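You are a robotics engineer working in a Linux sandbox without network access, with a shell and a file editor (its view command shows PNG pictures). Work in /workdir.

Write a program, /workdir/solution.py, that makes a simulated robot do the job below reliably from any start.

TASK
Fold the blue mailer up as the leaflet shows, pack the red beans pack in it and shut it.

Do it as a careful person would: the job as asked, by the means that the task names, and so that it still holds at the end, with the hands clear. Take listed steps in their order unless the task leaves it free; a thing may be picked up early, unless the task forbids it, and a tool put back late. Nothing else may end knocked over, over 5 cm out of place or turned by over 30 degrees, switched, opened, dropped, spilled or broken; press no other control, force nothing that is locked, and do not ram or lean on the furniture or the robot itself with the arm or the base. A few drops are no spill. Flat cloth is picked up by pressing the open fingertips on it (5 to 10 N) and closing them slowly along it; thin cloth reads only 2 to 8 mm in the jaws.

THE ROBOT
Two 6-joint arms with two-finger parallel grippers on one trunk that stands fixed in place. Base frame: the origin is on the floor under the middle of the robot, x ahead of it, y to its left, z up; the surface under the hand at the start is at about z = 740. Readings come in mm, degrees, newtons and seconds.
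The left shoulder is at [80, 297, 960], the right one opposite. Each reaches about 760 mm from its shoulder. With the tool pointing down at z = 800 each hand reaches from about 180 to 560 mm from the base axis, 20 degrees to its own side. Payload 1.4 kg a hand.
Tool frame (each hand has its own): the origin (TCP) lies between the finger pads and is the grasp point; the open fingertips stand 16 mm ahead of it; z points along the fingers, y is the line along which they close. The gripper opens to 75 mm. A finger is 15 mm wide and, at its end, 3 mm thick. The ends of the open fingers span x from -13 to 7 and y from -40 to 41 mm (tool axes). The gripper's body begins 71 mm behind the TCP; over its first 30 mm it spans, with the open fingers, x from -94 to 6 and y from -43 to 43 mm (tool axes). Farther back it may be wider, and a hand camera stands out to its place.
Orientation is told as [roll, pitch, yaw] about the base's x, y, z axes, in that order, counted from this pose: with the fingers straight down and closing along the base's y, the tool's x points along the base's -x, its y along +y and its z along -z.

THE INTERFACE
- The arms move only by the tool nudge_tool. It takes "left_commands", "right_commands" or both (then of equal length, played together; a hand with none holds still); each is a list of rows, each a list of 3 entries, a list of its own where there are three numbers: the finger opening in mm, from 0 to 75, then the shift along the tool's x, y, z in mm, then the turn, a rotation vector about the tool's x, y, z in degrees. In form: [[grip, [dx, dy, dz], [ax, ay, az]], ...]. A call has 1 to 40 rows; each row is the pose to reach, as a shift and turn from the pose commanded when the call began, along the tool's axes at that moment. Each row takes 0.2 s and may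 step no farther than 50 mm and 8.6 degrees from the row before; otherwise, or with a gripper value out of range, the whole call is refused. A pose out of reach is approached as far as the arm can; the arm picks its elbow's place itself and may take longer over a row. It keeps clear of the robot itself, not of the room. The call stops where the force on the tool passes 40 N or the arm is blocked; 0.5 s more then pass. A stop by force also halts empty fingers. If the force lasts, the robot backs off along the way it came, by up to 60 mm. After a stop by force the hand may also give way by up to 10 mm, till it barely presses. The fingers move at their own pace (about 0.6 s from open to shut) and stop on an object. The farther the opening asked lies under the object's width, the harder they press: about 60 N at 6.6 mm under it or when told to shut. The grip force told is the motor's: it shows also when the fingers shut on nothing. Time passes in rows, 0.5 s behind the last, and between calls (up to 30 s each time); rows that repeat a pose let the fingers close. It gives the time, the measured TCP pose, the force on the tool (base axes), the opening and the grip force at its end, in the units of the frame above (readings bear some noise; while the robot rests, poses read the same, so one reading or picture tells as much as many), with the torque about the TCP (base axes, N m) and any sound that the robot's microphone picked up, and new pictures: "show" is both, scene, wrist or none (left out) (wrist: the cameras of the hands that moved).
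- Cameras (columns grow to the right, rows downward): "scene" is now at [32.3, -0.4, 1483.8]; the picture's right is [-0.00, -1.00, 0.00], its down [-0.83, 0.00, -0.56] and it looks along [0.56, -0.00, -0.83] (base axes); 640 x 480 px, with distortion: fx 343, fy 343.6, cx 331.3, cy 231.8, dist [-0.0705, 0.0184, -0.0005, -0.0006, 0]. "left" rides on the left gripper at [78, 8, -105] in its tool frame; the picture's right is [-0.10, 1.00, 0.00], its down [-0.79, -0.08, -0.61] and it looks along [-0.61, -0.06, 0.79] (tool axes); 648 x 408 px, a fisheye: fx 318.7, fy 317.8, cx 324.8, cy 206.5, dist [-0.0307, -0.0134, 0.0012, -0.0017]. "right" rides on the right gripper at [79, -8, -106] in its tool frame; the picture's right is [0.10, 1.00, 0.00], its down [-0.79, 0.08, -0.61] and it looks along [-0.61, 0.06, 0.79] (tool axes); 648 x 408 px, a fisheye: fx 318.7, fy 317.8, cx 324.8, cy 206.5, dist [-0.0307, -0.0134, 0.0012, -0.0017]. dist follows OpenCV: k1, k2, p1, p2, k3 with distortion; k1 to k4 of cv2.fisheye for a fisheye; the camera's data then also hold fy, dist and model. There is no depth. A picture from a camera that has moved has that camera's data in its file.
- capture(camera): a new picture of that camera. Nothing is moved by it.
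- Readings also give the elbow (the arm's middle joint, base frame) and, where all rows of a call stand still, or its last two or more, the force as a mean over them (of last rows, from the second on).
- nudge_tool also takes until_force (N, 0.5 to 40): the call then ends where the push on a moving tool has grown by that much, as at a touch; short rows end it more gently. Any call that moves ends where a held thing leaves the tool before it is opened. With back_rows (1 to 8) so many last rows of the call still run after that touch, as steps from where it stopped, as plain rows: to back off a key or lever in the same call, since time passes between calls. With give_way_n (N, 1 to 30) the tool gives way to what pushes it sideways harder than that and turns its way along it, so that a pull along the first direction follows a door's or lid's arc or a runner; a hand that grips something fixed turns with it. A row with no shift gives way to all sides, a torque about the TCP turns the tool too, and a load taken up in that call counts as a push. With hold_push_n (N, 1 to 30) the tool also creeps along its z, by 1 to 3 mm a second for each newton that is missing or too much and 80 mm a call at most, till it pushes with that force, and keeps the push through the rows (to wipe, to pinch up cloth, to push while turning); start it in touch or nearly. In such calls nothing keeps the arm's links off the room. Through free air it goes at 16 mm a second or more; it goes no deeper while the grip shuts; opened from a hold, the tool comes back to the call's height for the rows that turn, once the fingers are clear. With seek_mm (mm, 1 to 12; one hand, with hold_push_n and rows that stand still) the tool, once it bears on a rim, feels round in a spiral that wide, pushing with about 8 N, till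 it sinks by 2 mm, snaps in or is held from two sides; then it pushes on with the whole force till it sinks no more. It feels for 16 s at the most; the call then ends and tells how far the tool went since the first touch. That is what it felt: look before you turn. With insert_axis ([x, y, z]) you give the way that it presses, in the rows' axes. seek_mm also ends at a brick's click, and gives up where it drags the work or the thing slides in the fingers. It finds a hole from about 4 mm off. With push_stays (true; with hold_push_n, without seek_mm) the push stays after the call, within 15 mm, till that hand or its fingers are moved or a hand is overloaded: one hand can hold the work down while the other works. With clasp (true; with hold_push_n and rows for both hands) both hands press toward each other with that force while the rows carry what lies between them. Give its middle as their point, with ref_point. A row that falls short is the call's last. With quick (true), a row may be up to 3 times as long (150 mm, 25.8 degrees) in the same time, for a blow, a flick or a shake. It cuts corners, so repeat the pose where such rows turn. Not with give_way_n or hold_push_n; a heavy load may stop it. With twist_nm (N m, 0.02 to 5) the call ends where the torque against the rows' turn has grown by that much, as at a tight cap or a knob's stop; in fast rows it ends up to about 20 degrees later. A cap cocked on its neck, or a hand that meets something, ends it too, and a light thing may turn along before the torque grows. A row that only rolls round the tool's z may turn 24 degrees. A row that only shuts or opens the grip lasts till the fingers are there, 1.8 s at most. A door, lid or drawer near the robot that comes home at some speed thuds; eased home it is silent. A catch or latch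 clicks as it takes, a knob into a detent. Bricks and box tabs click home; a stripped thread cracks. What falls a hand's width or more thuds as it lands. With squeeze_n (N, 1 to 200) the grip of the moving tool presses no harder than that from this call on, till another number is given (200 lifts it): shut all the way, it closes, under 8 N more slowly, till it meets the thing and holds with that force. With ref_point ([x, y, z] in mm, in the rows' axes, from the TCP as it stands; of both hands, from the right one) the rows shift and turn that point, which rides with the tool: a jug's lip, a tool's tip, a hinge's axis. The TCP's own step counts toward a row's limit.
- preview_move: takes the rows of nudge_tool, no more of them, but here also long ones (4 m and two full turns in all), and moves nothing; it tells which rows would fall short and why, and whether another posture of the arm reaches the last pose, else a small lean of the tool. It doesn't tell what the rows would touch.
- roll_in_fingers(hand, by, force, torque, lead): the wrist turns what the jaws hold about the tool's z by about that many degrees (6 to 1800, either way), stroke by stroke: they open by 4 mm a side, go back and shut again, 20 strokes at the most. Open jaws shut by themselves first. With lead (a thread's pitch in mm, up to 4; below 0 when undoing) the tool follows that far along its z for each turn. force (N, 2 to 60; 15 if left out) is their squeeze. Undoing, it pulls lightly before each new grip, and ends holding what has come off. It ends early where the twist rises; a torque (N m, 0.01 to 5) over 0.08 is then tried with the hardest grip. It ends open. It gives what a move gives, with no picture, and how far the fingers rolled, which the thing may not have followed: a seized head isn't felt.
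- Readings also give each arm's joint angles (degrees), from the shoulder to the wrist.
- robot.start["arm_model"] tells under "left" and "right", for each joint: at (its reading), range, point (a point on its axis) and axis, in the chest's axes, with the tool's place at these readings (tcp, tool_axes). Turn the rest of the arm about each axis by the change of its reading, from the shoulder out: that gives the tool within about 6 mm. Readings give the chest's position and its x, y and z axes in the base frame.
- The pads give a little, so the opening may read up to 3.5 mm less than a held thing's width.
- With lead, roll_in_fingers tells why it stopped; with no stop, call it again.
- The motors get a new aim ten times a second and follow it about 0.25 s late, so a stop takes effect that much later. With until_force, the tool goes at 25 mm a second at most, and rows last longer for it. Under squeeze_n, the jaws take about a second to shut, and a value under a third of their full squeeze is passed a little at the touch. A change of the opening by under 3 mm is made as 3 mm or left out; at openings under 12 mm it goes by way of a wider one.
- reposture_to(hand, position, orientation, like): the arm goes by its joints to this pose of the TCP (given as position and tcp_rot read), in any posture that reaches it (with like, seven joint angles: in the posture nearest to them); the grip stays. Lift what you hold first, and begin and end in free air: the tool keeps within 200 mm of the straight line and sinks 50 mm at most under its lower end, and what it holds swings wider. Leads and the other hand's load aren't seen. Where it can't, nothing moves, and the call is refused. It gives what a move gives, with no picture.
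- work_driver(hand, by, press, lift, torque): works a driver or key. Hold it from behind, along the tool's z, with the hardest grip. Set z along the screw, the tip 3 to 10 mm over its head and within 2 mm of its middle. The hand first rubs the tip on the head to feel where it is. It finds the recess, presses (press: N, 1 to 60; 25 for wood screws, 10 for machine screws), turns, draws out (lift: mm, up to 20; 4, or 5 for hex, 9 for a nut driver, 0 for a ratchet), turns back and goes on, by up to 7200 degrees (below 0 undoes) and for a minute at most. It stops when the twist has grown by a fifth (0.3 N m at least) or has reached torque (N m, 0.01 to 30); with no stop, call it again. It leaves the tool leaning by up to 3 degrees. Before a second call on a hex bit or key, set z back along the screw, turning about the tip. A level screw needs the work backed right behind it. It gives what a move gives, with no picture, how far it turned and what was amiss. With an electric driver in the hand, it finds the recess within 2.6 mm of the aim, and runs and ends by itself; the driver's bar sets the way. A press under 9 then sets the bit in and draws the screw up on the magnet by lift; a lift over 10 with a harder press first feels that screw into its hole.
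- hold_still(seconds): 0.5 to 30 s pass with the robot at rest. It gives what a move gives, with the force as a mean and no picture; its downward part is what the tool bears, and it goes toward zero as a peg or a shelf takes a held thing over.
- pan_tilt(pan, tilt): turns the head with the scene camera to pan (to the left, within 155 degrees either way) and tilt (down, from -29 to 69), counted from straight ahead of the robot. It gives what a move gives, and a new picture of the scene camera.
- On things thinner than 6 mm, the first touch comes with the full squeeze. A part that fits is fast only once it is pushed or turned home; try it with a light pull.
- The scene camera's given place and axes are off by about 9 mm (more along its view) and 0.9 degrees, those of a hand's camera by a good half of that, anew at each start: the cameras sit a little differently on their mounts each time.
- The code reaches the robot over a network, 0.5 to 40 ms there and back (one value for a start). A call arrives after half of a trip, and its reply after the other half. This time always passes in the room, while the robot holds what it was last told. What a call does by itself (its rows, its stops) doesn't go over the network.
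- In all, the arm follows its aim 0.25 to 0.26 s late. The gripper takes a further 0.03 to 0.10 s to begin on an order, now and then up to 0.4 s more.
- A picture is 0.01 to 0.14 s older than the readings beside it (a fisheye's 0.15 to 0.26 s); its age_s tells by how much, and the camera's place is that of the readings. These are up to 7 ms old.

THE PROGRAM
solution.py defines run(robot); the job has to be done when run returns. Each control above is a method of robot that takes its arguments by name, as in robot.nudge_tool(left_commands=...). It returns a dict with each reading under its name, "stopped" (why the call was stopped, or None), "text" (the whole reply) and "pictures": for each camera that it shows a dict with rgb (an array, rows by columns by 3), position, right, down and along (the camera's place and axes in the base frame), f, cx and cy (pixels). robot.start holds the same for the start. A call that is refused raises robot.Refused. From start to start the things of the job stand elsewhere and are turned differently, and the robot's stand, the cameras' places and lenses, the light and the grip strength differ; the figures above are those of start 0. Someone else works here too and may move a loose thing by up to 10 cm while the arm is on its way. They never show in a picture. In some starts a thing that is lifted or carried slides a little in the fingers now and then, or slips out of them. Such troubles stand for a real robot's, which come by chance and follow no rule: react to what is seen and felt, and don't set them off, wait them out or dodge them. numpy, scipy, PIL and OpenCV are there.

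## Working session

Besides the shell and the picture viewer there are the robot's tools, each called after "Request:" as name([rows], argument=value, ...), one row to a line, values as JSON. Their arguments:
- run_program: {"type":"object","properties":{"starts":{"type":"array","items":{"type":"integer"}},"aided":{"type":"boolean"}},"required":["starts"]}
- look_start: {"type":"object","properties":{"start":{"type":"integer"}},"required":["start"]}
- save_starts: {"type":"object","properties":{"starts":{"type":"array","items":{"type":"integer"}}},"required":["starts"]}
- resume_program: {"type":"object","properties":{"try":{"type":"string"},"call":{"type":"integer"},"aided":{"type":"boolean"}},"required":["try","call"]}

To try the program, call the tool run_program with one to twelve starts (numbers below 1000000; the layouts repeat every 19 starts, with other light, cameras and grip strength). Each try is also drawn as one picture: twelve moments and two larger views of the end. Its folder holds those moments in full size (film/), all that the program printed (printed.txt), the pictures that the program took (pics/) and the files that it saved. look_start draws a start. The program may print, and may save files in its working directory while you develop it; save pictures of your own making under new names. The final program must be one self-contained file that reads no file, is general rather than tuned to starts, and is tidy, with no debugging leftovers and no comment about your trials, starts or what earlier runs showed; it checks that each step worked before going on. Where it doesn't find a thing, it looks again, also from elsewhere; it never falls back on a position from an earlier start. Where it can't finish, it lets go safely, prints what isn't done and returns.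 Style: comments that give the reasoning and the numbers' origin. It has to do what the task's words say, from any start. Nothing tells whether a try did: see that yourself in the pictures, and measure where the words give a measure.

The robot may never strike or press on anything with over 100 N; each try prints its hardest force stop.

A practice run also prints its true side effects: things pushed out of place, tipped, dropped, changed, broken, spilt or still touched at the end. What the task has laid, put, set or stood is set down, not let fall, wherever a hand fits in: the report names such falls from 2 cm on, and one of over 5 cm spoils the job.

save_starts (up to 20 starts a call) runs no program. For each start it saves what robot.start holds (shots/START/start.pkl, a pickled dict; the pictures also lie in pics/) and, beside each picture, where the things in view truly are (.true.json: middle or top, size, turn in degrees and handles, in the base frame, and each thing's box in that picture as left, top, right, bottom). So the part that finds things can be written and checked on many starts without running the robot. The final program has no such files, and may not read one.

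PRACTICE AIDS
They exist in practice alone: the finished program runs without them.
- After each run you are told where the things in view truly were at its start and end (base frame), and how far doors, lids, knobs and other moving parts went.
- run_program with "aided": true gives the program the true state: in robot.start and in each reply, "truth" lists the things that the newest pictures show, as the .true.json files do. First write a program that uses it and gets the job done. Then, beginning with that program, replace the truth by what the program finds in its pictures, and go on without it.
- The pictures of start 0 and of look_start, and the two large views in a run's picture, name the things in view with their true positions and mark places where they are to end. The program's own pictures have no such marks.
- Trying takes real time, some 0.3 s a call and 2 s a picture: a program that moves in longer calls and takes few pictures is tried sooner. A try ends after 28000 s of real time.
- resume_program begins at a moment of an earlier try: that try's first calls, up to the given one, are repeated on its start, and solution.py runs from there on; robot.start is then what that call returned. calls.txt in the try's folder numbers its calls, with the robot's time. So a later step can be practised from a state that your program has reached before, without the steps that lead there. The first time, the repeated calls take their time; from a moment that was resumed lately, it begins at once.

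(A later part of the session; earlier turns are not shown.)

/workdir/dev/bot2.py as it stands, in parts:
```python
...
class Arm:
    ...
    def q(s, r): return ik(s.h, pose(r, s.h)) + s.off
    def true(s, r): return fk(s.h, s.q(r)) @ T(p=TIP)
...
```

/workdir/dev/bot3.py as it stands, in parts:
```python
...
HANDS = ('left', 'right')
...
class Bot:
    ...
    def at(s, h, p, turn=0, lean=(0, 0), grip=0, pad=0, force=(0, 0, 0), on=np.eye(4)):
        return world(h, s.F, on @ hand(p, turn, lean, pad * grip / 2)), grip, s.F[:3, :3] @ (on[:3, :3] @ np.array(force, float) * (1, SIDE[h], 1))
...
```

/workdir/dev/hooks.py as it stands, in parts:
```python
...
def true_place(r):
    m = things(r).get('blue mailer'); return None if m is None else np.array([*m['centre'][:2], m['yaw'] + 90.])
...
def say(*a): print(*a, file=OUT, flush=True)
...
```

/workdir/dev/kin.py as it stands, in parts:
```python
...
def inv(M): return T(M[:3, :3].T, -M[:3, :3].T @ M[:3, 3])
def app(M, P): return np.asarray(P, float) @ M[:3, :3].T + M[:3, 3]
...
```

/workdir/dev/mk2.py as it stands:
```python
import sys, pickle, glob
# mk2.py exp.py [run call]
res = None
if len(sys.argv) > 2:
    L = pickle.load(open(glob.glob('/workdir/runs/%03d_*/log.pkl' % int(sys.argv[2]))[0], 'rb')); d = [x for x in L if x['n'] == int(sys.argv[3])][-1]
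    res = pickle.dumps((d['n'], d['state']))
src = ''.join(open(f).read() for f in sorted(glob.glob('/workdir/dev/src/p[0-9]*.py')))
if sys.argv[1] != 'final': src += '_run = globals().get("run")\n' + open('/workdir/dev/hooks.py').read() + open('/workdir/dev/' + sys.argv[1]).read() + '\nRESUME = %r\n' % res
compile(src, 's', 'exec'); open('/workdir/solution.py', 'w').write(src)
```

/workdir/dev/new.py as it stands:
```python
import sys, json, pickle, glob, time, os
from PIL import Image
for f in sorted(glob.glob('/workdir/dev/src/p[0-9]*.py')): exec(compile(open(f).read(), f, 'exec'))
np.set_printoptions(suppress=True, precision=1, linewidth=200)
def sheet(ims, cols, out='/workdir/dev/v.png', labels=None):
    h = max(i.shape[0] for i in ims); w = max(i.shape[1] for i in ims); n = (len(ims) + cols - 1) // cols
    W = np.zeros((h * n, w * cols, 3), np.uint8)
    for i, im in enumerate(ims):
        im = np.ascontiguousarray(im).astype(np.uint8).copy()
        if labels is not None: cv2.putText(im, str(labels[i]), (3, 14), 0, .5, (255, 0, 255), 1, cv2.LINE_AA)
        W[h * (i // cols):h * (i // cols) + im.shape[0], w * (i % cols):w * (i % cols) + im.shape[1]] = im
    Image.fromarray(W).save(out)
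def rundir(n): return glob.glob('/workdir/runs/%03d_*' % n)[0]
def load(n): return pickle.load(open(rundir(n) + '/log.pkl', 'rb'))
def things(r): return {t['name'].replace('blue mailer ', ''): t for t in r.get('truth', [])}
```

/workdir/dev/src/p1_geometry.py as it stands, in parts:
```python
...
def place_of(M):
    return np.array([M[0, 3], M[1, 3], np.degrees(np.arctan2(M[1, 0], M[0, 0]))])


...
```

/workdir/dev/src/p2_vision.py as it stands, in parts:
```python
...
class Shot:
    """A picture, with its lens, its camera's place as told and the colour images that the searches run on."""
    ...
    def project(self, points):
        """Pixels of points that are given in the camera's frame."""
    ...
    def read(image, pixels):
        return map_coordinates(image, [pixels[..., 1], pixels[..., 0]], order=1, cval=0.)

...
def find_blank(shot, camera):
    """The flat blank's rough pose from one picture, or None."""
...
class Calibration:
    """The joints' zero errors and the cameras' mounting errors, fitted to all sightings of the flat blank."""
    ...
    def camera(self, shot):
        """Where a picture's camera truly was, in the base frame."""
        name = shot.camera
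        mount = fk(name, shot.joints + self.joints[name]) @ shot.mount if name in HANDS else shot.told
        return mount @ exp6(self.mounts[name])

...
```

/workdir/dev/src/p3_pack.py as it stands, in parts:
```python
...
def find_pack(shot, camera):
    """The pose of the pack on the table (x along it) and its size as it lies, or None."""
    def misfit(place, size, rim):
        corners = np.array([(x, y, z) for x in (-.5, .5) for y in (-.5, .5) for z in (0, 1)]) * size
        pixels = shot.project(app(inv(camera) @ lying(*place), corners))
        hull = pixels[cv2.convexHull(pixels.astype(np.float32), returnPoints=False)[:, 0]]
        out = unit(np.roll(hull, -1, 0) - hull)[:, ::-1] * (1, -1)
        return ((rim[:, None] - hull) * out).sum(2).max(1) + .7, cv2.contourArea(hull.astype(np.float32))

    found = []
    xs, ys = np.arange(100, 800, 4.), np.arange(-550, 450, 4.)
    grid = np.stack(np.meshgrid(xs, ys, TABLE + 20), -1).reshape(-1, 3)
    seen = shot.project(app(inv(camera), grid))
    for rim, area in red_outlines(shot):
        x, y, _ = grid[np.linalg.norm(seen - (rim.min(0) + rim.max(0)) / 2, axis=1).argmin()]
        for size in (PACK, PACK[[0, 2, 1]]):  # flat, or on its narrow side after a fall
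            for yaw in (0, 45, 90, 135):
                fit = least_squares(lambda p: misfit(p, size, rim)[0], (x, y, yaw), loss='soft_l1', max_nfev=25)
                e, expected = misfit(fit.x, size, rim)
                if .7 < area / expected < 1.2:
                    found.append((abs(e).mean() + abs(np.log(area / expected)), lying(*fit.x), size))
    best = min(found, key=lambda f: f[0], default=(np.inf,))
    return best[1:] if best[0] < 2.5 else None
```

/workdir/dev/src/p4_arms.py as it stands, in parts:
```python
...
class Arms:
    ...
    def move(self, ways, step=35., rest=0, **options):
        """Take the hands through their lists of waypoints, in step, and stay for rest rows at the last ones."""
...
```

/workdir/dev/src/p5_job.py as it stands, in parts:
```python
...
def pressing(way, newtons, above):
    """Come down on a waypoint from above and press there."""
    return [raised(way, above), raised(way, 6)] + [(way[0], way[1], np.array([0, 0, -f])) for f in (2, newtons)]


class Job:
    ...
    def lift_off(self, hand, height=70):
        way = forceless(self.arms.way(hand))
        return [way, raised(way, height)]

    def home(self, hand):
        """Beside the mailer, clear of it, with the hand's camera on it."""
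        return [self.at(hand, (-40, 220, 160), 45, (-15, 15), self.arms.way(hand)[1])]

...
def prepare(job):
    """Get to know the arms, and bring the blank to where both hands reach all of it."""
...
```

```bash
cd /workdir/dev && cat > t.py <<'E'
from new import *
ims=[];lab=[]
for s in range(19):
    r=pickle.load(open('/workdir/shots/%d/start.pkl'%s,'rb')); d=json.load(open('/workdir/shots/%d/pics/000_scene.true.json'%s)); d=d if isinstance(d,list) else d['things']; D={x['name']:x for x in d}; q=D['red beans pack']
    sh=Shot('scene',r['pictures']['scene'],r)
    u,v=sh.project(app(inv(sh.told),np.array(q['centre'],float))).astype(int)
    red, green, blue = cv2.split(sh.rgb)
    mask = ((red - green > .28 * (red + green) + 6) & (red > blue + 25)).astype(np.uint8)
    im=r['pictures']['scene']['rgb']; c=lambda a: cv2.resize(a[v-42:v+42,u-42:u+42],None,fx=2,fy=2,interpolation=cv2.INTER_NEAREST)
    ims+= [c(im), c(np.dstack([mask*255]*3))]; lab+=[s,'']
sheet(ims,8,labels=lab)
E
python3 t.py
```

```text
(no output)
```

View /workdir/dev/v.png

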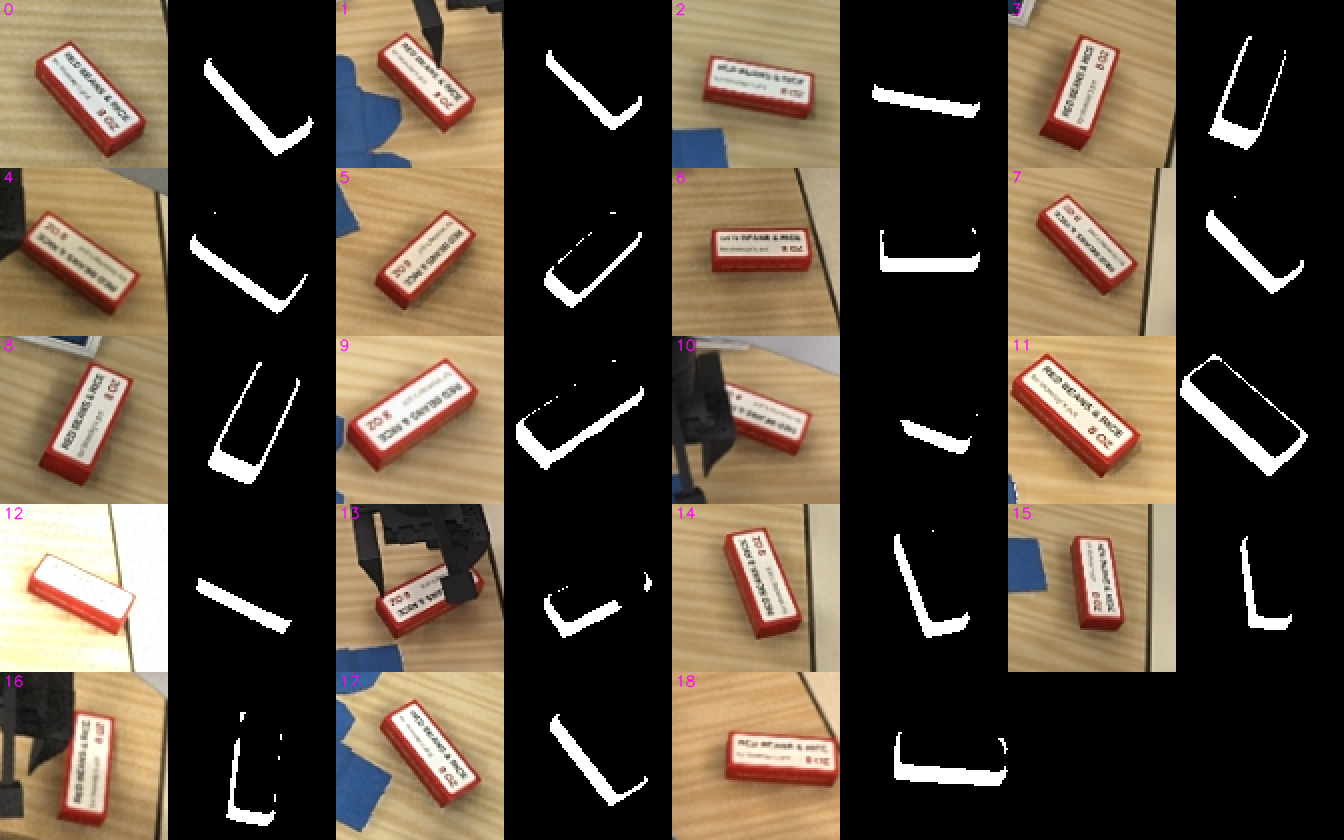

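```bash
cd /workdir/dev && sed -i 's/mask = ((red - green > .28 \* (red + green) + 6) \& (red > blue + 25))/mask = ((red + blue - 2 * green > 15) \& (red > blue + 25))/' t.py src/p3_pack.py && python3 t.py
```

```text
(no output)
```

View /workdir/dev/v.png

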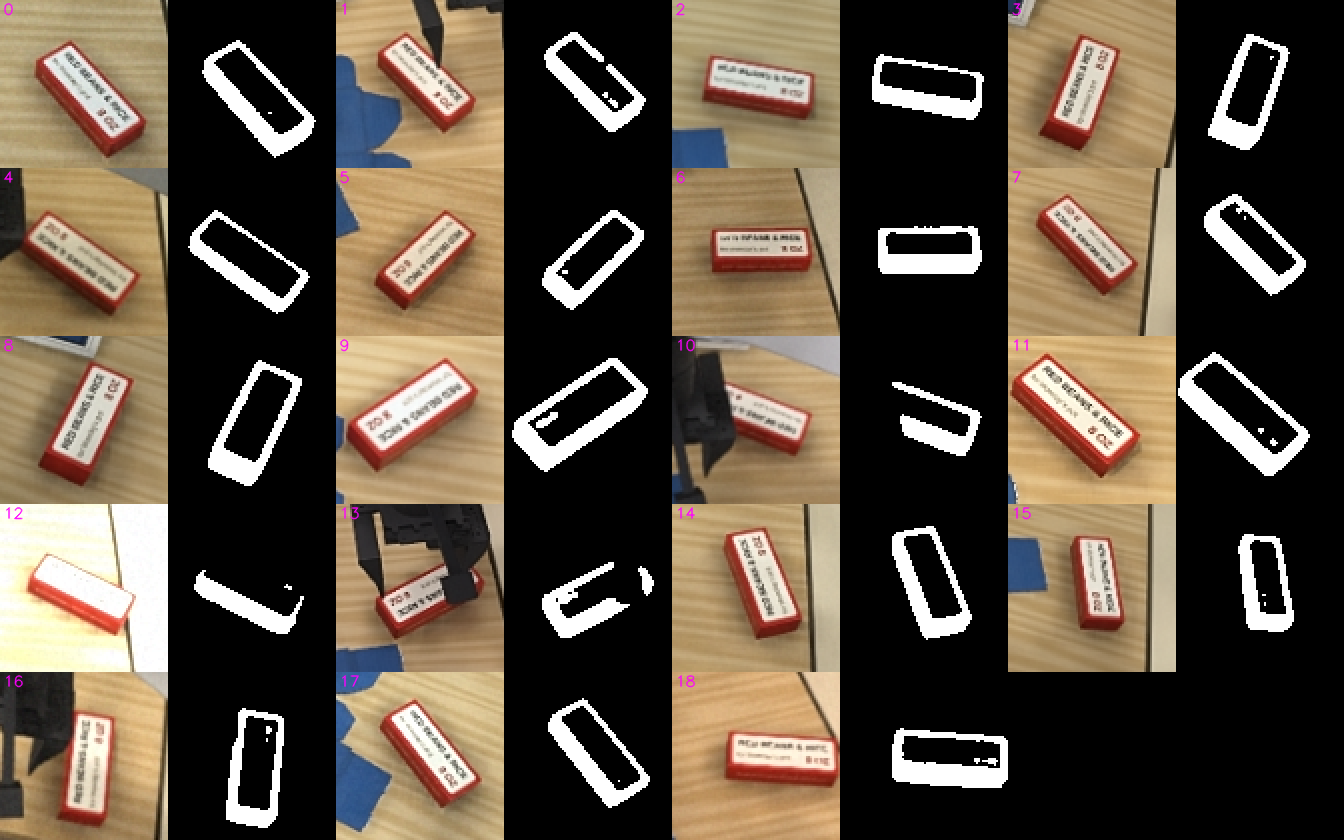

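```bash
cd /workdir/dev && python3 - <<'E'
s=open('src/p3_pack.py').read()
s=s.replace("""    mask = ((red + blue - 2 * green > 15) & (red > blue + 25)).astype(np.uint8)
""","""    redness = red + blue - 2 * green  # nil or less on wood and on white
    glare = (red > 235) & (np.median(green[red > 235]) > 235 if (red > 235).mean() > .2 else False)
    mask = (((redness > 15) | glare & (green < 222) & (redness > -25)) & (red > blue + 25)).astype(np.uint8)
""")
s=s.replace("+ .7, cv2","+ .2, cv2").replace("abs(np.log(area / expected)), lying","abs(np.log(area / expected)) + .3 * (size[2] > size[1])\n                    found.append((cost, lying").replace("found.append((abs(e).mean()","cost = abs(e).mean()")
open('src/p3_pack.py','w').write(s)
E
cat > t.py <<'E'
from new import *
for s in range(19):
    r=pickle.load(open('/workdir/shots/%d/start.pkl'%s,'rb')); d=json.load(open('/workdir/shots/%d/pics/000_scene.true.json'%s)); d=d if isinstance(d,list) else d['things']; D={x['name']:x for x in d}; m=D['blue mailer']; q=D['red beans pack']
    sh=Shot('scene',r['pictures']['scene'],r); c=Calibration(); c.places.append(place_of(find_blank(sh,sh.told))); c.add(sh); e0=c.places[0]-np.array([*m['centre'][:2],m['yaw']+90]); out=[]
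    t=time.time()
    for cam in ('scene','right','left'):
        sh=Shot(cam,r['pictures'][cam],r); f=find_pack(sh,c.camera(sh))
        if f: e=place_of(f[0])-(*q['centre'][:2],q['yaw']); e[2]=(e[2]+90)%180-90; out.append((cam[0],e-e0*(cam=='scene'),f[1][1]))
    print(s,*['%s %s %d'%o for o in out],'%.1f'%(time.time()-t), [int(np.median(r['pictures'][c]['rgb'][...,1])) for c in ('scene','right','left')])
E
python3 t.py; ls /workdir/shots; nproc
```

```text
0 s [ 3.5 -1.5  0.3] 56 l [-23.7   1.5  -4.1] 56 0.8 [157, 199, 127]
1 s [ 6.5 -0.9  0.2] 56 r [ 4.4  0.8 -2.6] 56 l [-3.3 11.1  2.3] 56 0.3 [163, 122, 121]
2 s [ 2.1  4.7 -0.4] 56 r [21.6  5.3 -2.4] 56 l [-49.3  18.9  -2.3] 56 0.2 [147, 156, 160]
3 s [3.9 5.5 0.1] 56 l [-21.9  12.6  -2.3] 56 0.3 [129, 142, 143]
4 s [-2.  16.1  1.8] 56 r [-11.4 -35.8   2.5] 56 l [30.7 18.1  1.9] 56 0.2 [128, 112, 91]
5 s [ 1.  -4.  -0.2] 56 r [  0.1 -17.9   3.5] 56 l [  6.4 -16.   -2.9] 56 0.2 [134, 150, 119]
6 s [-7.6 -0.3  0.5] 56 r [-19.3  -6.5   5. ] 56 l [12.7 -4.8  1.6] 56 0.2 [128, 141, 99]
7 s [-1.4  1.5  0.4] 56 r [10.3  0.3 -1.8] 56 l [ -2.4 -17.5  -0.7] 56 0.3 [136, 151, 105]
8 s [ 5.4 -4.   0.4] 56 l [-17.9  10.7   0.1] 56 0.2 [128, 152, 89]
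9 s [-0.1 -1.5  0.1] 56 r [-15.  -13.6  -2. ] 56 l [ 547.  -202.1   46.5] 36 0.6 [159, 167, 175]
10 s [ 5.3 -4.2  0.8] 56 l [-25.5   2.3  -2. ] 56 0.3 [157, 111, 104]
11 s [-1.6 -3.7  0.2] 56 r [-13.5 -14.9  -0. ] 56 l [ -7.7 -22.8   0.8] 56 0.4 [174, 176, 124]
12 s [-1.4  0.8  1.5] 56 l [-8.7 14.  -3.3] 56 0.4 [252, 164, 132]
13 s [-4.8 -0.9 -0.4] 56 r [ 0.6 12.  -1.1] 56 l [-2.6 -2.5  0. ] 56 0.3 [131, 103, 102]
14 s [ -1.6 -10.5   0.1] 56 r [ 6.6 -6.5 -8.2] 56 l [ 2.6  9.8 -3.3] 56 0.3 [147, 153, 103]
15 s [-4.1 -5.1 -0.2] 56 l [23.2 -4.2 -2. ] 56 0.3 [141, 141, 135]
16 s [-3.1  3.4 -0.2] 56 r [-11.4 -15.8  -5.8] 56 l [ -2.3 -33.4   0.9] 56 0.3 [144, 116, 124]
17 s [-1.4  5.3 -0.3] 56 r [ 1.  15.6 -2.6] 56 l [-10.3 -11.6  -2.6] 56 0.2 [169, 164, 148]
18 s [-1.9 -3.6  0.7] 56 r [-22.1 -15.2   0.2] 56 l [-5.2 -1.8 -0.2] 56 0.3 [153, 158, 124]
0
1
10
11
12
13
14
15
16
17
18
2
3
4
5
6
7
8
9
2
```

```bash
cd /workdir/dev && python3 - <<'E'
s=open('src/p3_pack.py').read()
s=s.replace("""    glare = (red > 235) & (np.median(green[red > 235]) > 235 if (red > 235).mean() > .2 else False)
    mask = (((redness > 15) | glare & (green < 222) & (redness > -25)) & (red > blue + 25)).astype(np.uint8)
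""","""    pink = (np.median(green) > 235) & (red > 235) & (green < 222) & (redness > -25)  # red in an overexposed picture
    mask = (((redness > 15) | pink) & (red > blue + 25)).astype(np.uint8)
""")
s=s.replace("if .7 < area / expected < 1.2:","if .7 < area / expected < 1.2 and 100 < fit.x[0] < 800 and abs(fit.x[1]) < 550:")
open('src/p3_pack.py','w').write(s)
E
cat > x1.py <<'E'
def work(robot):
    job = Job(robot); prepare(job); c = job.calibration
    say('frame', place_of(job.frame), 'true', true_place(job.arms.reading), 'sightings', len(c.sightings), 'joints', c.joints, c.mounts)
    for p, turn, lean in (((0, 140, CARD), 0, (0, 10)), ((-80, 130, CARD), 90, (-10, 20)), ((-10, 215, CARD), 10, (5, 15)), ((90, 130, CARD), 90, (0, 30))):
        job.move({h: pressing(job.at(h, p, turn, lean), 4, 40) for h in HANDS}, rest=2)
        job.move({h: job.lift_off(h, 40) for h in HANDS})
    job.move({h: job.home(h) for h in HANDS}, rest=2, show='both')
E
python3 mk2.py x1.py
```

```text
(no output)
```

Request:
run_program(starts=[1,4,9,12], aided=true)

```text
start 1: the program ran to its end; ended at 0 s after 2 calls; force stops 0; side effects: none; picture: runs/062_start1/film.png
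truly, at the start (base frame, mm): blue mailer middle [235.0, 17.0, 741.0], turned -95.0 degrees; red beans pack middle [430.0, -180.0, 758.0], turned -151.0 degrees; blue mailer inside top [239.0, 17.0, 743.0], turned -95.0 degrees; blue mailer left back ear middle [330.0, 128.0, 741.0], turned to 0.0 degrees (shut 90.0, open 0.0); blue mailer left outer wall middle [248.0, 147.0, 741.0], turned to -0.0 degrees (shut 90.0, open 0.0); blue mailer right back ear middle [308.0, -109.0, 741.0], turned to 0.0 degrees (shut 90.0, open 0.0); blue mailer back wall middle [321.0, 9.0, 741.0], turned to -0.0 degrees (shut 90.0, open 0.0); blue mailer right lid wing middle [394.0, -108.0, 741.0], turned to 0.0 degrees (shut 90.0, open 0.0); blue mailer left wall top middle [251.0, 181.0, 741.0], turned to 0.0 degrees (shut 90.0, open 0.0); blue mailer left lid wing middle [415.0, 111.0, 741.0], turned to 0.0 degrees (shut 90.0, open 0.0); blue mailer left inner wall middle [254.0, 216.0, 741.0], turned to 0.0 degrees (shut 90.0, open 0.0); blue mailer right inner wall middle [217.0, -181.0, 741.0], turned to 0.0 degrees (shut 90.0, open 0.0); blue mailer right wall top middle [220.0, -147.0, 741.0], turned to 0.0 degrees (shut 90.0, open 0.0); blue mailer lid middle [404.0, 1.0, 741.0], turned to -0.0 degrees (shut 90.0, open 0.0); blue mailer right outer wall middle [223.0, -112.0, 741.0], turned to -0.0 degrees (shut 90.0, open 0.0); blue mailer left front ear middle [163.0, 143.0, 741.0], turned to -0.0 degrees (shut 90.0, open 0.0)
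truly, at the end (base frame, mm): blue mailer middle [235.0, 17.0, 741.0], turned -95.0 degrees; red beans pack middle [430.0, -180.0, 758.0], turned -151.0 degrees; blue mailer inside top [239.0, 17.0, 743.0], turned -95.0 degrees; blue mailer left back ear middle [330.0, 128.0, 741.0], turned to 0.0 degrees (shut 90.0, open 0.0); blue mailer left outer wall middle [248.0, 147.0, 741.0], turned to -0.0 degrees (shut 90.0, open 0.0); blue mailer right back ear middle [308.0, -109.0, 741.0], turned to 0.0 degrees (shut 90.0, open 0.0); blue mailer back wall middle [321.0, 9.0, 741.0], turned to -0.0 degrees (shut 90.0, open 0.0); blue mailer right lid wing middle [394.0, -108.0, 741.0], turned to 0.0 degrees (shut 90.0, open 0.0); blue mailer left wall top middle [251.0, 181.0, 741.0], turned to 0.0 degrees (shut 90.0, open 0.0); blue mailer left lid wing middle [415.0, 111.0, 741.0], turned to 0.0 degrees (shut 90.0, open 0.0); blue mailer left inner wall middle [254.0, 216.0, 741.0], turned to 0.0 degrees (shut 90.0, open 0.0); blue mailer right inner wall middle [217.0, -181.0, 741.0], turned to 0.0 degrees (shut 90.0, open 0.0); blue mailer right wall top middle [220.0, -147.0, 741.0], turned to 0.0 degrees (shut 90.0, open 0.0); blue mailer lid middle [404.0, 1.0, 741.0], turned to -0.0 degrees (shut 90.0, open 0.0); blue mailer right outer wall middle [223.0, -112.0, 741.0], turned to -0.0 degrees (shut 90.0, open 0.0); blue mailer left front ear middle [163.0, 143.0, 741.0], turned to -0.0 degrees (shut 90.0, open 0.0)
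truly, parts that move: blue mailer left back ear turns from 90 (shut) to 0 (open) degrees: 0 at the start, 0 to 0 on the way, 0 at the end; blue mailer left outer wall turns from 90 (shut) to 0 (open) degrees: -0 at the start, -0 to -0 on the way, -0 at the end; blue mailer right back ear turns from 90 (shut) to 0 (open) degrees: 0 at the start, 0 to 0 on the way, 0 at the end; blue mailer back wall turns from 90 (shut) to 0 (open) degrees: -0 at the start, -0 to -0 on the way, -0 at the end; blue mailer right lid wing turns from 90 (shut) to 0 (open) degrees: 0 at the start, 0 to 0 on the way, 0 at the end; blue mailer left wall top turns from 90 (shut) to 0 (open) degrees: 0 at the start, 0 to 0 on the way, 0 at the end; blue mailer left lid wing turns from 90 (shut) to 0 (open) degrees: 0 at the start, 0 to 0 on the way, 0 at the end; blue mailer left inner wall turns from 90 (shut) to 0 (open) degrees: 0 at the start, 0 to 0 on the way, 0 at the end
TROUBLE nudge_tool was refused: 75.08999999999999 is not a number from 0 to 75
real 1

start 4: the program ran to its end; ended at 11 s after 5 calls; force stops 0; side effects: none; picture: runs/062_start4/film.png
truly, at the start (base frame, mm): blue mailer middle [366.0, 226.0, 741.0], turned -106.0 degrees; red beans pack middle [355.0, -133.0, 758.0], turned 52.0 degrees; blue mailer inside top [370.0, 225.0, 743.0], turned -106.0 degrees; blue mailer right inner wall middle [312.0, 35.0, 741.0], turned to 0.0 degrees (shut 90.0, open 0.0); blue mailer right wall top middle [321.0, 68.0, 741.0], turned to 0.0 degrees (shut 90.0, open 0.0); blue mailer right outer wall middle [330.0, 101.0, 741.0], turned to -0.0 degrees (shut 90.0, open 0.0); blue mailer right front ear middle [253.0, 135.0, 741.0], turned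 to -0.0 degrees (shut 90.0, open 0.0); blue mailer front wall middle [284.0, 249.0, 741.0], turned to 0.0 degrees (shut 90.0, open 0.0); blue mailer right back ear middle [414.0, 89.0, 741.0], turned to 0.0 degrees (shut 90.0, open 0.0); blue mailer left front ear middle [317.0, 363.0, 741.0], turned to -0.0 degrees (shut 90.0, open 0.0); blue mailer left outer wall middle [401.0, 351.0, 741.0], turned to -0.0 degrees (shut 90.0, open 0.0); blue mailer back wall middle [448.0, 203.0, 741.0], turned to -0.0 degrees (shut 90.0, open 0.0); blue mailer left wall top middle [411.0, 385.0, 741.0], turned to 0.0 degrees (shut 90.0, open 0.0); blue mailer left back ear middle [479.0, 318.0, 741.0], turned to 0.0 degrees (shut 90.0, open 0.0); blue mailer right lid wing middle [499.0, 74.0, 741.0], turned to 0.0 degrees (shut 90.0, open 0.0); blue mailer left inner wall middle [420.0, 418.0, 741.0], turned to 0.0 degrees (shut 90.0, open 0.0)
truly, at the end (base frame, mm): blue mailer middle [366.0, 226.0, 741.0], turned -106.0 degrees; red beans pack middle [355.0, -133.0, 758.0], turned 52.0 degrees; blue mailer inside top [370.0, 225.0, 743.0], turned -106.0 degrees; blue mailer right inner wall middle [312.0, 35.0, 741.0], turned to 0.0 degrees (shut 90.0, open 0.0); blue mailer left front ear middle [317.0, 363.0, 741.0], turned to -0.0 degrees (shut 90.0, open 0.0); blue mailer right wall top middle [321.0, 68.0, 741.0], turned to 0.0 degrees (shut 90.0, open 0.0); blue mailer left outer wall middle [401.0, 351.0, 741.0], turned to -0.0 degrees (shut 90.0, open 0.0); blue mailer right outer wall middle [330.0, 101.0, 741.0], turned to -0.0 degrees (shut 90.0, open 0.0); blue mailer left wall top middle [411.0, 385.0, 741.0], turned to 0.0 degrees (shut 90.0, open 0.0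); blue mailer left inner wall middle [420.0, 418.0, 741.0], turned to 0.0 degrees (shut 90.0, open 0.0); blue mailer front wall middle [284.0, 249.0, 741.0], turned to 0.0 degrees (shut 90.0, open 0.0); blue mailer right back ear middle [414.0, 89.0, 741.0], turned to 0.0 degrees (shut 90.0, open 0.0); blue mailer right front ear middle [253.0, 135.0, 741.0], turned to -0.0 degrees (shut 90.0, open 0.0); blue mailer left back ear middle [479.0, 318.0, 741.0], turned to 0.0 degrees (shut 90.0, open 0.0); blue mailer right lid wing middle [499.0, 74.0, 741.0], turned to 0.0 degrees (shut 90.0, open 0.0); blue mailer back wall middle [448.0, 203.0, 741.0], turned to -0.0 degrees (shut 90.0, open 0.0)
truly, parts that move: blue mailer right inner wall turns from 90 (shut) to 0 (open) degrees: 0 at the start, 0 to 0 on the way, 0 at the end; blue mailer right wall top turns from 90 (shut) to 0 (open) degrees: 0 at the start, 0 to 0 on the way, 0 at the end; blue mailer right outer wall turns from 90 (shut) to 0 (open) degrees: -0 at the start, -0 to -0 on the way, -0 at the end; blue mailer right front ear turns from 90 (shut) to 0 (open) degrees: -0 at the start, -0 to -0 on the way, -0 at the end; blue mailer front wall turns from 90 (shut) to 0 (open) degrees: 0 at the start, 0 to 0 on the way, 0 at the end; blue mailer right back ear turns from 90 (shut) to 0 (open) degrees: 0 at the start, 0 to 0 on the way, 0 at the end; blue mailer left front ear turns from 90 (shut) to 0 (open) degrees: -0 at the start, -0 to -0 on the way, -0 at the end; blue mailer left outer wall turns from 90 (shut) to 0 (open) degrees: -0 at the start, -0 to -0 on the way, -0 at the end
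TROUBLE the left hand can't reach
real 10

start 9: the program ran to its end; ended at 107 s after 43 calls; force stops 0; side effects: none; picture: runs/062_start9/film.png
truly, at the start (base frame, mm): blue mailer middle [250.0, 99.0, 741.0], turned -86.0 degrees; red beans pack middle [463.0, -103.0, 758.0], turned 135.0 degrees; blue mailer inside top [254.0, 99.0, 743.0], turned -86.0 degrees; toothpick cup middle [302.0, -471.0, 774.0], turned -90.0 degrees; carrying knob middle [282.0, -391.0, 755.0], turned -90.0 degrees; cayenne shaker middle [372.0, -401.0, 774.0], turned -90.0 degrees; blue mailer left back ear middle [326.0, 223.0, 741.0], turned to 0.0 degrees (shut 90.0, open 0.0); blue mailer left outer wall middle [241.0, 228.0, 741.0], turned to -0.0 degrees (shut 90.0, open 0.0); blue mailer left wall top middle [239.0, 263.0, 741.0], turned to 0.0 degrees (shut 90.0, open 0.0); blue mailer left inner wall middle [236.0, 297.0, 741.0], turned to 0.0 degrees (shut 90.0, open 0.0); blue mailer left lid wing middle [412.0, 220.0, 741.0], turned to 0.0 degrees (shut 90.0, open 0.0); salt shaker middle [432.0, -471.0, 774.0], turned -90.0 degrees; blue mailer back wall middle [335.0, 104.0, 741.0], turned to -0.0 degrees (shut 90.0, open 0.0); blue mailer left front ear middle [158.0, 211.0, 741.0], turned to -0.0 degrees (shut 90.0, open 0.0); blue mailer lid middle [419.0, 110.0, 741.0], turned to -0.0 degrees (shut 90.0, open 0.0); blue mailer front wall middle [165.0, 93.0, 741.0], turned to 0.0 degrees (shut 90.0, open 0.0)
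truly, at the end (base frame, mm): blue mailer middle [322.0, 62.0, 742.0], turned -91.0 degrees; red beans pack middle [495.0, -226.0, 758.0], turned 179.0 degrees; blue mailer inside top [326.0, 62.0, 743.0], turned -91.0 degrees; blue mailer right inner wall middle [320.0, -137.0, 742.0], turned to -0.0 degrees (shut 90.0, open 0.0); blue mailer left inner wall middle [325.0, 261.0, 742.0], turned to -0.0 degrees (shut 90.0, open 0.0); blue mailer right wall top middle [320.0, -103.0, 742.0], turned to 0.0 degrees (shut 90.0, open 0.0); blue mailer left wall top middle [325.0, 227.0, 742.0], turned to 0.0 degrees (shut 90.0, open 0.0); blue mailer right outer wall middle [321.0, -68.0, 742.0], turned to -0.0 degrees (shut 90.0, open 0.0); blue mailer left outer wall middle [324.0, 192.0, 742.0], turned to -0.0 degrees (shut 90.0, open 0.0); blue mailer left front ear middle [240.0, 182.0, 742.0], turned to 0.0 degrees (shut 90.0, open 0.0); blue mailer right front ear middle [237.0, -56.0, 742.0], turned to 0.0 degrees (shut 90.0, open 0.0); blue mailer right back ear middle [405.0, -58.0, 742.0], turned to -0.0 degrees (shut 90.0, open 0.0); blue mailer left back ear middle [408.0, 179.0, 742.0], turned to -0.0 degrees (shut 90.0, open 0.0); carrying knob middle [282.0, -391.0, 755.0], turned -90.0 degrees; blue mailer front wall middle [237.0, 63.0, 742.0], turned to -0.0 degrees (shut 90.0, open 0.0); cayenne shaker middle [372.0, -401.0, 774.0], turned -90.0 degrees
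truly, parts that move: blue mailer left back ear turns from 90 (shut) to 0 (open) degrees: 0 at the start, 0 to 0 on the way, -0 at the end; blue mailer left outer wall turns from 90 (shut) to 0 (open) degrees: -0 at the start, -0 to -0 on the way, -0 at the end; blue mailer left wall top turns from 90 (shut) to 0 (open) degrees: 0 at the start, 0 to 0.1 on the way, 0 at the end; blue mailer left inner wall turns from 90 (shut) to 0 (open) degrees: 0 at the start, 0 to 0 on the way, -0 at the end; blue mailer left lid wing turns from 90 (shut) to 0 (open) degrees: 0 at the start, 0 to 0 on the way, 0 at the end; blue mailer back wall turns from 90 (shut) to 0 (open) degrees: -0 at the start, -0 to -0 on the way, 0 at the end; blue mailer left front ear turns from 90 (shut) to 0 (open) degrees: -0 at the start, -0.1 to -0 on the way, 0 at the end; blue mailer lid turns from 90 (shut) to 0 (open) degrees: -0 at the start, -0 to -0 on the way, 0 at the end
real 96

start 12: the program ran to its end; ended at 10 s after 5 calls; force stops 0; side effects: none; picture: runs/062_start12/film.png
truly, at the start (base frame, mm): blue mailer middle [370.0, 148.0, 741.0], turned -117.0 degrees; red beans pack middle [538.0, -183.0, 758.0], turned -120.0 degrees; blue mailer inside top [373.0, 146.0, 743.0], turned -117.0 degrees; blue mailer front wall middle [294.0, 187.0, 741.0], turned to 0.0 degrees (shut 90.0, open 0.0); toothpick cup middle [402.0, -421.0, 774.0], turned -90.0 degrees; carrying knob middle [382.0, -341.0, 755.0], turned -90.0 degrees; blue mailer right front ear middle [240.0, 82.0, 741.0], turned to -0.0 degrees (shut 90.0, open 0.0); blue mailer left front ear middle [350.0, 292.0, 741.0], turned to -0.0 degrees (shut 90.0, open 0.0); blue mailer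 right outer wall middle [310.0, 33.0, 741.0], turned to -0.0 degrees (shut 90.0, open 0.0); cayenne shaker middle [472.0, -351.0, 774.0], turned -90.0 degrees; blue mailer left outer wall middle [430.0, 263.0, 741.0], turned to -0.0 degrees (shut 90.0, open 0.0); blue mailer right wall top middle [294.0, 2.0, 741.0], turned to 0.0 degrees (shut 90.0, open 0.0); blue mailer back wall middle [446.0, 109.0, 741.0], turned to -0.0 degrees (shut 90.0, open 0.0); blue mailer right back ear middle [390.0, 4.0, 741.0], turned to 0.0 degrees (shut 90.0, open 0.0); blue mailer left wall top middle [446.0, 294.0, 741.0], turned to 0.0 degrees (shut 90.0, open 0.0); blue mailer right inner wall middle [278.0, -29.0, 741.0], turned to 0.0 degrees (shut 90.0, open 0.0)
truly, at the end (base frame, mm): blue mailer middle [370.0, 148.0, 741.0], turned -117.0 degrees; red beans pack middle [538.0, -183.0, 758.0], turned -120.0 degrees; blue mailer inside top [373.0, 146.0, 743.0], turned -117.0 degrees; blue mailer left front ear middle [350.0, 292.0, 741.0], turned to -0.0 degrees (shut 90.0, open 0.0); blue mailer right wall top middle [294.0, 2.0, 741.0], turned to 0.0 degrees (shut 90.0, open 0.0); blue mailer right outer wall middle [310.0, 33.0, 741.0], turned to -0.0 degrees (shut 90.0, open 0.0); blue mailer right back ear middle [390.0, 4.0, 741.0], turned to 0.0 degrees (shut 90.0, open 0.0); blue mailer right inner wall middle [278.0, -29.0, 741.0], turned to 0.0 degrees (shut 90.0, open 0.0); blue mailer left outer wall middle [430.0, 263.0, 741.0], turned to -0.0 degrees (shut 90.0, open 0.0); blue mailer front wall middle [294.0, 187.0, 741.0], turned to 0.0 degrees (shut 90.0, open 0.0); blue mailer left wall top middle [446.0, 294.0, 741.0], turned to 0.0 degrees (shut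 90.0, open 0.0); blue mailer left inner wall middle [462.0, 325.0, 741.0], turned to 0.0 degrees (shut 90.0, open 0.0); blue mailer right front ear middle [240.0, 82.0, 741.0], turned to -0.0 degrees (shut 90.0, open 0.0); blue mailer right lid wing middle [469.0, -28.0, 741.0], turned to 0.0 degrees (shut 90.0, open 0.0); blue mailer back wall middle [446.0, 109.0, 741.0], turned to -0.0 degrees (shut 90.0, open 0.0); blue mailer left back ear middle [499.0, 215.0, 741.0], turned to 0.0 degrees (shut 90.0, open 0.0)
truly, parts that move: blue mailer front wall turns from 90 (shut) to 0 (open) degrees: 0 at the start, 0 to 0 on the way, 0 at the end; blue mailer right front ear turns from 90 (shut) to 0 (open) degrees: -0 at the start, -0 to -0 on the way, -0 at the end; blue mailer left front ear turns from 90 (shut) to 0 (open) degrees: -0 at the start, -0 to -0 on the way, -0 at the end; blue mailer right outer wall turns from 90 (shut) to 0 (open) degrees: -0 at the start, -0 to -0 on the way, -0 at the end; blue mailer left outer wall turns from 90 (shut) to 0 (open) degrees: -0 at the start, -0 to -0 on the way, -0 at the end; blue mailer right wall top turns from 90 (shut) to 0 (open) degrees: 0 at the start, 0 to 0 on the way, 0 at the end; blue mailer back wall turns from 90 (shut) to 0 (open) degrees: -0 at the start, -0 to -0 on the way, -0 at the end; blue mailer right back ear turns from 90 (shut) to 0 (open) degrees: 0 at the start, 0 to 0 on the way, 0 at the end
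TROUBLE the left hand can't reach
real 10
```

```bash
cd /workdir/dev; cat ../runs/062_start9/trace.txt | cut -c1-230; cat ../runs/062_start4/trace.txt| cut -c1-200; ls -la --time-style=full-iso ../runs/062_start*/trace.txt ../runs/062_start*/film.png
```

```text
1 2 scan:736<prepare  l(270 422 950) e(0 2 -0) F(0 -1 -1) g75.0 r(270 419 949) e(-0 -1 -1) F(2 1 2) g75.0 | M(250 99 741)4 t0 P(463 -103 758)135 t0  
2 3 scan:737<prepare pan_  |  
3 6 survey:765<prepare  l(15 170 139) e(-0 0 -1) F(2 1 0) g75.0 r(-5 172 140) e(0 2 0) F(-1 2 0) g75.0 |  
4 9 survey:765<prepare  l(24 129 119) e(1 -0 -1) F(-2 0 -1) g75.0 r(7 131 121) e(-1 0 1) F(-3 1 -0) g75.0 |  
5 12 survey:765<prepare  l(81 216 120) e(3 1 -0) F(-3 -2 0) g75.0 r(51 226 119) e(-1 3 -1) F(-4 -1 0) g75.0 |  
6 16 survey:765<prepare  l(104 164 120) e(-1 0 -0) F(4 -1 0) g75.0 r(83 177 118) e(-2 1 -2) F(2 -1 0) g75.0 |  
7 20 survey:769<prepare  l(51 316 208) e(-1 -1 -2) F(-2 -1 -2) g75.0 r(-26 520 210) e(-1 0 0) F(-2 -3 -2) g75.0 |  
8 21 see_pack:829<park_pack  l(53 316 208) e(-1 -0 -2) F(-3 -1 -1) g75.0 r(-23 520 210) e(-0 -0 -0) F(-2 -2 -2) g75.0 |  
9 21 see_pack:833<park_pack capt  |  
10 22 see_pack:829<take_pack  l(54 316 208) e(-1 -0 -2) F(-2 -2 -2) g75.0 r(-23 520 210) e(-0 -0 -0) F(-1 -1 -1) g75.0 |  
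11 22 see_pack:833<take_pack capt  |  
12 26 take_pack:861<park_pack  r(199 214 89) e(-0 -1 3) F(-3 1 0) g75.0 |  
13 27 take_pack:869<park_pack  r(200 213 18) e(0 -0 2) F(2 -1 2) g75.0 |  
14 30 take_pack:870<park_pack  r(198 214 14) e(-2 0 -2) F(-1 -0 2) g55.4 | P(462 -104 758)135 t0  
15 32 park_pack:892<prepare  r(221 340 14) e(-1 3 -2) F(2 -1 -1) g55.4 | P(495 -226 758)179 t0  
16 34 park_pack:893<prepare  r(221 340 13) e(-1 3 -3) F(-1 0 1) g75.0 |  
17 35 park_pack:894<prepare  r(222 340 94) e(-0 3 -2) F(-1 0 -2) g75.0 |  
18 38 see_pack:829<park_pack  l(54 316 209) e(-1 -0 -1) F(-1 -0 -1) g75.0 r(-24 522 209) e(-1 2 -1) F(3 1 2) g75.0 |  
19 38 see_pack:833<park_pack capt  |  
20 41 slide:798<bring_blank  l(17 130 102) e(-3 0 -1) F(1 1 1) g0.0 r(20 130 102) e(0 0 -1) F(-1 1 1) g30.0 |  
21 43 slide:799<bring_blank  l(15 130 1) e(-5 0 -1) F(-2 1 8) g0.0 r(19 134 4) e(-1 4 1) F(1 1 10) g0.3 |  
22 46 slide:800<bring_blank  l(108 81 2) e(3 0 -1) F(-4 4 7) g0.0 r(79 179 4) e(-2 0 1) F(-4 -1 6) g0.0 | M(305 70 742)1 t0  
23 47 slide:806<bring_blank  l(105 82 102) e(-0 2 -0) F(-0 1 -2) g0.0 r(81 177 103) e(-0 -1 0) F(-1 0 -2) g0.0 |  
24 50 bring_blank:815<prepare  l(53 316 211) e(-1 0 1) F(-3 -2 -3) g75.0 r(-23 519 209) e(-0 -2 -1) F(-4 -2 -3) g75.0 |  
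25 55 slide:798<bring_blank  l(20 130 102) e(-0 -0 -1) F(-3 1 -0) g0.0 r(23 130 103) e(3 0 0) F(-3 1 -0) g15.1 |  
26 57 slide:799<bring_blank  l(17 130 1) e(-3 0 -1) F(-0 -0 7) g0.0 r(19 132 4) e(-1 2 1) F(1 1 9) g0.8 | M(305 70 741)1 t0  
27 58 slide:800<bring_blank  l(46 118 2) e(-1 1 -1) F(-4 3 6) g0.0 r(37 145 4) e(-1 1 1) F(-5 -1 7) g0.6 | M(322 61 742)-1 t0  
28 60 slide:806<bring_blank  l(46 118 104) e(-1 2 1) F(-0 1 -2) g0.0 r(37 142 104) e(-1 -1 1) F(-1 0 -2) g0.8 |  
29 63 bring_blank:815<prepare  l(-17 350 209) e(0 1 -1) F(-2 -1 -2) g75.0 r(-45 492 208) e(1 2 -2) F(-0 -1 -1) g75.0 |  
30 66 survey:765<prepare  l(-39 150 50) e(-1 -1 -0) F(1 1 2) g75.0 r(-44 150 50) e(-3 1 -0) F(0 0 1) g75.0 |  
31 69 survey:765<prepare  l(-9 221 50) e(-1 1 0) F(2 1 -0) g75.0 r(-12 221 50) e(-0 2 -0) F(3 -1 -1) g75.0 |  
32 73 survey:765<prepare  l(-20 131 70) e(-1 0 -0) F(3 -1 -1) g75.0 r(-23 131 70) e(-1 1 -0) F(2 -0 -1) g75.0 |  
33 76 survey:765<prepare  l(71 129 90) e(0 -0 -0) F(-5 2 -0) g75.0 r(68 132 91) e(-1 1 1) F(-5 4 -1) g75.0 |  
34 82 survey:769<prepare  l(-48 357 212) e(-0 1 2) F(-2 -1 -4) g75.0 r(-55 484 210) e(-2 0 -0) F(-0 -1 -0) g75.0 |  
frame [320.   64.5   0.4] true [322.  61.  -1.] sightings 21 joints {'left': array([-2.2, -0.7,  1.6, -0.5, -2.4, -0.4]), 'right': array([ 0.8, -0.9,  1.2, -2.2, -0.2, -0.3])} {'left': array([-0.7, -3. , -2.9, -0.3, -0.3, -0.2]), 
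35 86   l(-1 139 1) e(-1 -1 -2) F(0 0 5) g0.0 r(-3 149 5) e(-3 9 2) F(1 1 6) g18.2 | M(322 62 741)-1 t0  
36 88   l(2 140 41) e(2 -0 -2) F(2 -1 -3) g0.0 r(-2 141 45) e(-2 1 2) F(-1 0 -1) g0.0 | M(322 62 742)-1 t0  
37 92   l(-85 132 4) e(-5 2 1) F(-5 3 22) g0.0 r(-83 136 4) e(-3 6 2) F(-2 1 12) g0.0 |  
38 94   l(-79 129 44) e(1 -1 1) F(1 1 -3) g0.0 r(-79 129 44) e(1 -1 1) F(0 2 -3) g0.0 |  
39 98   l(-10 216 1) e(0 1 -2) F(-1 -0 4) g0.0 r(-12 215 3) e(-2 0 0) F(-0 -0 5) g0.0 |  
40 99   l(-10 214 42) e(0 -1 -1) F(1 0 -2) g0.0 r(-8 213 43) e(2 -2 0) F(-1 0 -2) g0.0 |  
41 103   l(87 132 4) e(-3 2 1) F(1 1 10) g0.0 r(86 131 6) e(-4 1 3) F(-0 1 9) g0.0 |  
42 104   l(90 131 43) e(0 1 0) F(1 1 -2) g0.0 r(91 128 45) e(1 -2 2) F(3 -1 -2) g0.0 |  
43 107   l(-42 220 160) e(-2 0 0) F(3 -1 -0) g0.0 r(-39 219 160) e(1 -1 -0) F(3 -0 1) g0.0 |  
1 3 scan:736<prepare  l(270 420 948) e(-0 -0 -2) F(-2 -2 -1) g74.9 r(268 420 949) e(-2 -0 -1) F(-1 -2 -1) g74.9 | M(366 226 741)-16 t0 P(355 -133 758)52 t0  
2 4 scan:737<prepare pan_  |  
3 8 survey:765<prepare  l(-101 145 138) e(-1 -1 -2) F(0 0 1) g74.9 r(31 262 138) e(-1 -1 -2) F(-1 1 -1) g74.9 |  
4 11 survey:765<prepare  l(-79 113 119) e(-1 1 -1) F(-4 -2 -1) g74.9 r(28 222 120) e(-0 1 -0) F(-2 2 -0) g74.9 |  
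TROUBLE the left hand can't reach
5 11  capt  |  
-rw-r--r-- 1 agent agent  867900 1970-01-01 00:00:00.000000000 +0000 ../runs/062_start1/film.png
-rw-r--r-- 1 agent agent     136 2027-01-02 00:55:42.259737760 +0000 ../runs/062_start1/trace.txt
-rw-r--r-- 1 agent agent 1114714 1970-01-01 00:00:00.000000000 +0000 ../runs/062_start12/film.png
-rw-r--r-- 1 agent agent     457 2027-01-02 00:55:52.455331940 +0000 ../runs/062_start12/trace.txt
-rw-r--r-- 1 agent agent 1083729 1970-01-01 00:00:00.000000000 +0000 ../runs/062_start4/film.png
-rw-r--r-- 1 agent agent     468 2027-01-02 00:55:52.931331957 +0000 ../runs/062_start4/trace.txt
-rw-r--r-- 1 agent agent 1489065 1970-01-01 00:00:00.000000000 +0000 ../runs/062_start9/film.png
-rw-r--r-- 1 agent agent    4650 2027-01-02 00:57:19.159335109 +0000 ../runs/062_start9/trace.txt
```

```bash
cd /workdir/dev && cat > t.py <<'E'
from new import *
L=load(62) if 0 else pickle.load(open('/workdir/runs/062_start9/log.pkl','rb'))
ims=[]
for n,c in ((3,'left'),(5,'right'),(30,'left'),(43,'right')):
    d=L[n-1]; p=dict(d['pictures'][c]); p['rgb']=cv2.imdecode(p['rgb'],1); sh=Shot(c,p,d); im=p['rgb'].copy(); g=d[c+'_opening']/2
    for s in (1,-1):
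        P=np.array([(6,s*g,16),(-5,s*g,16),(6,s*g,-36),(6,s*(g+2),16),(6,s*(g+7.5),-8),(6,s*(g+17),-36),(-30,s*g,-8)])
        for u,v in sh.project(app(inv(sh.mount),P)): cv2.circle(im,(int(u),int(v)),1,(255,0,255),-1)
    ims.append(im)
sheet(ims,2)
E
python3 t.py
```

```text
(no output)
```

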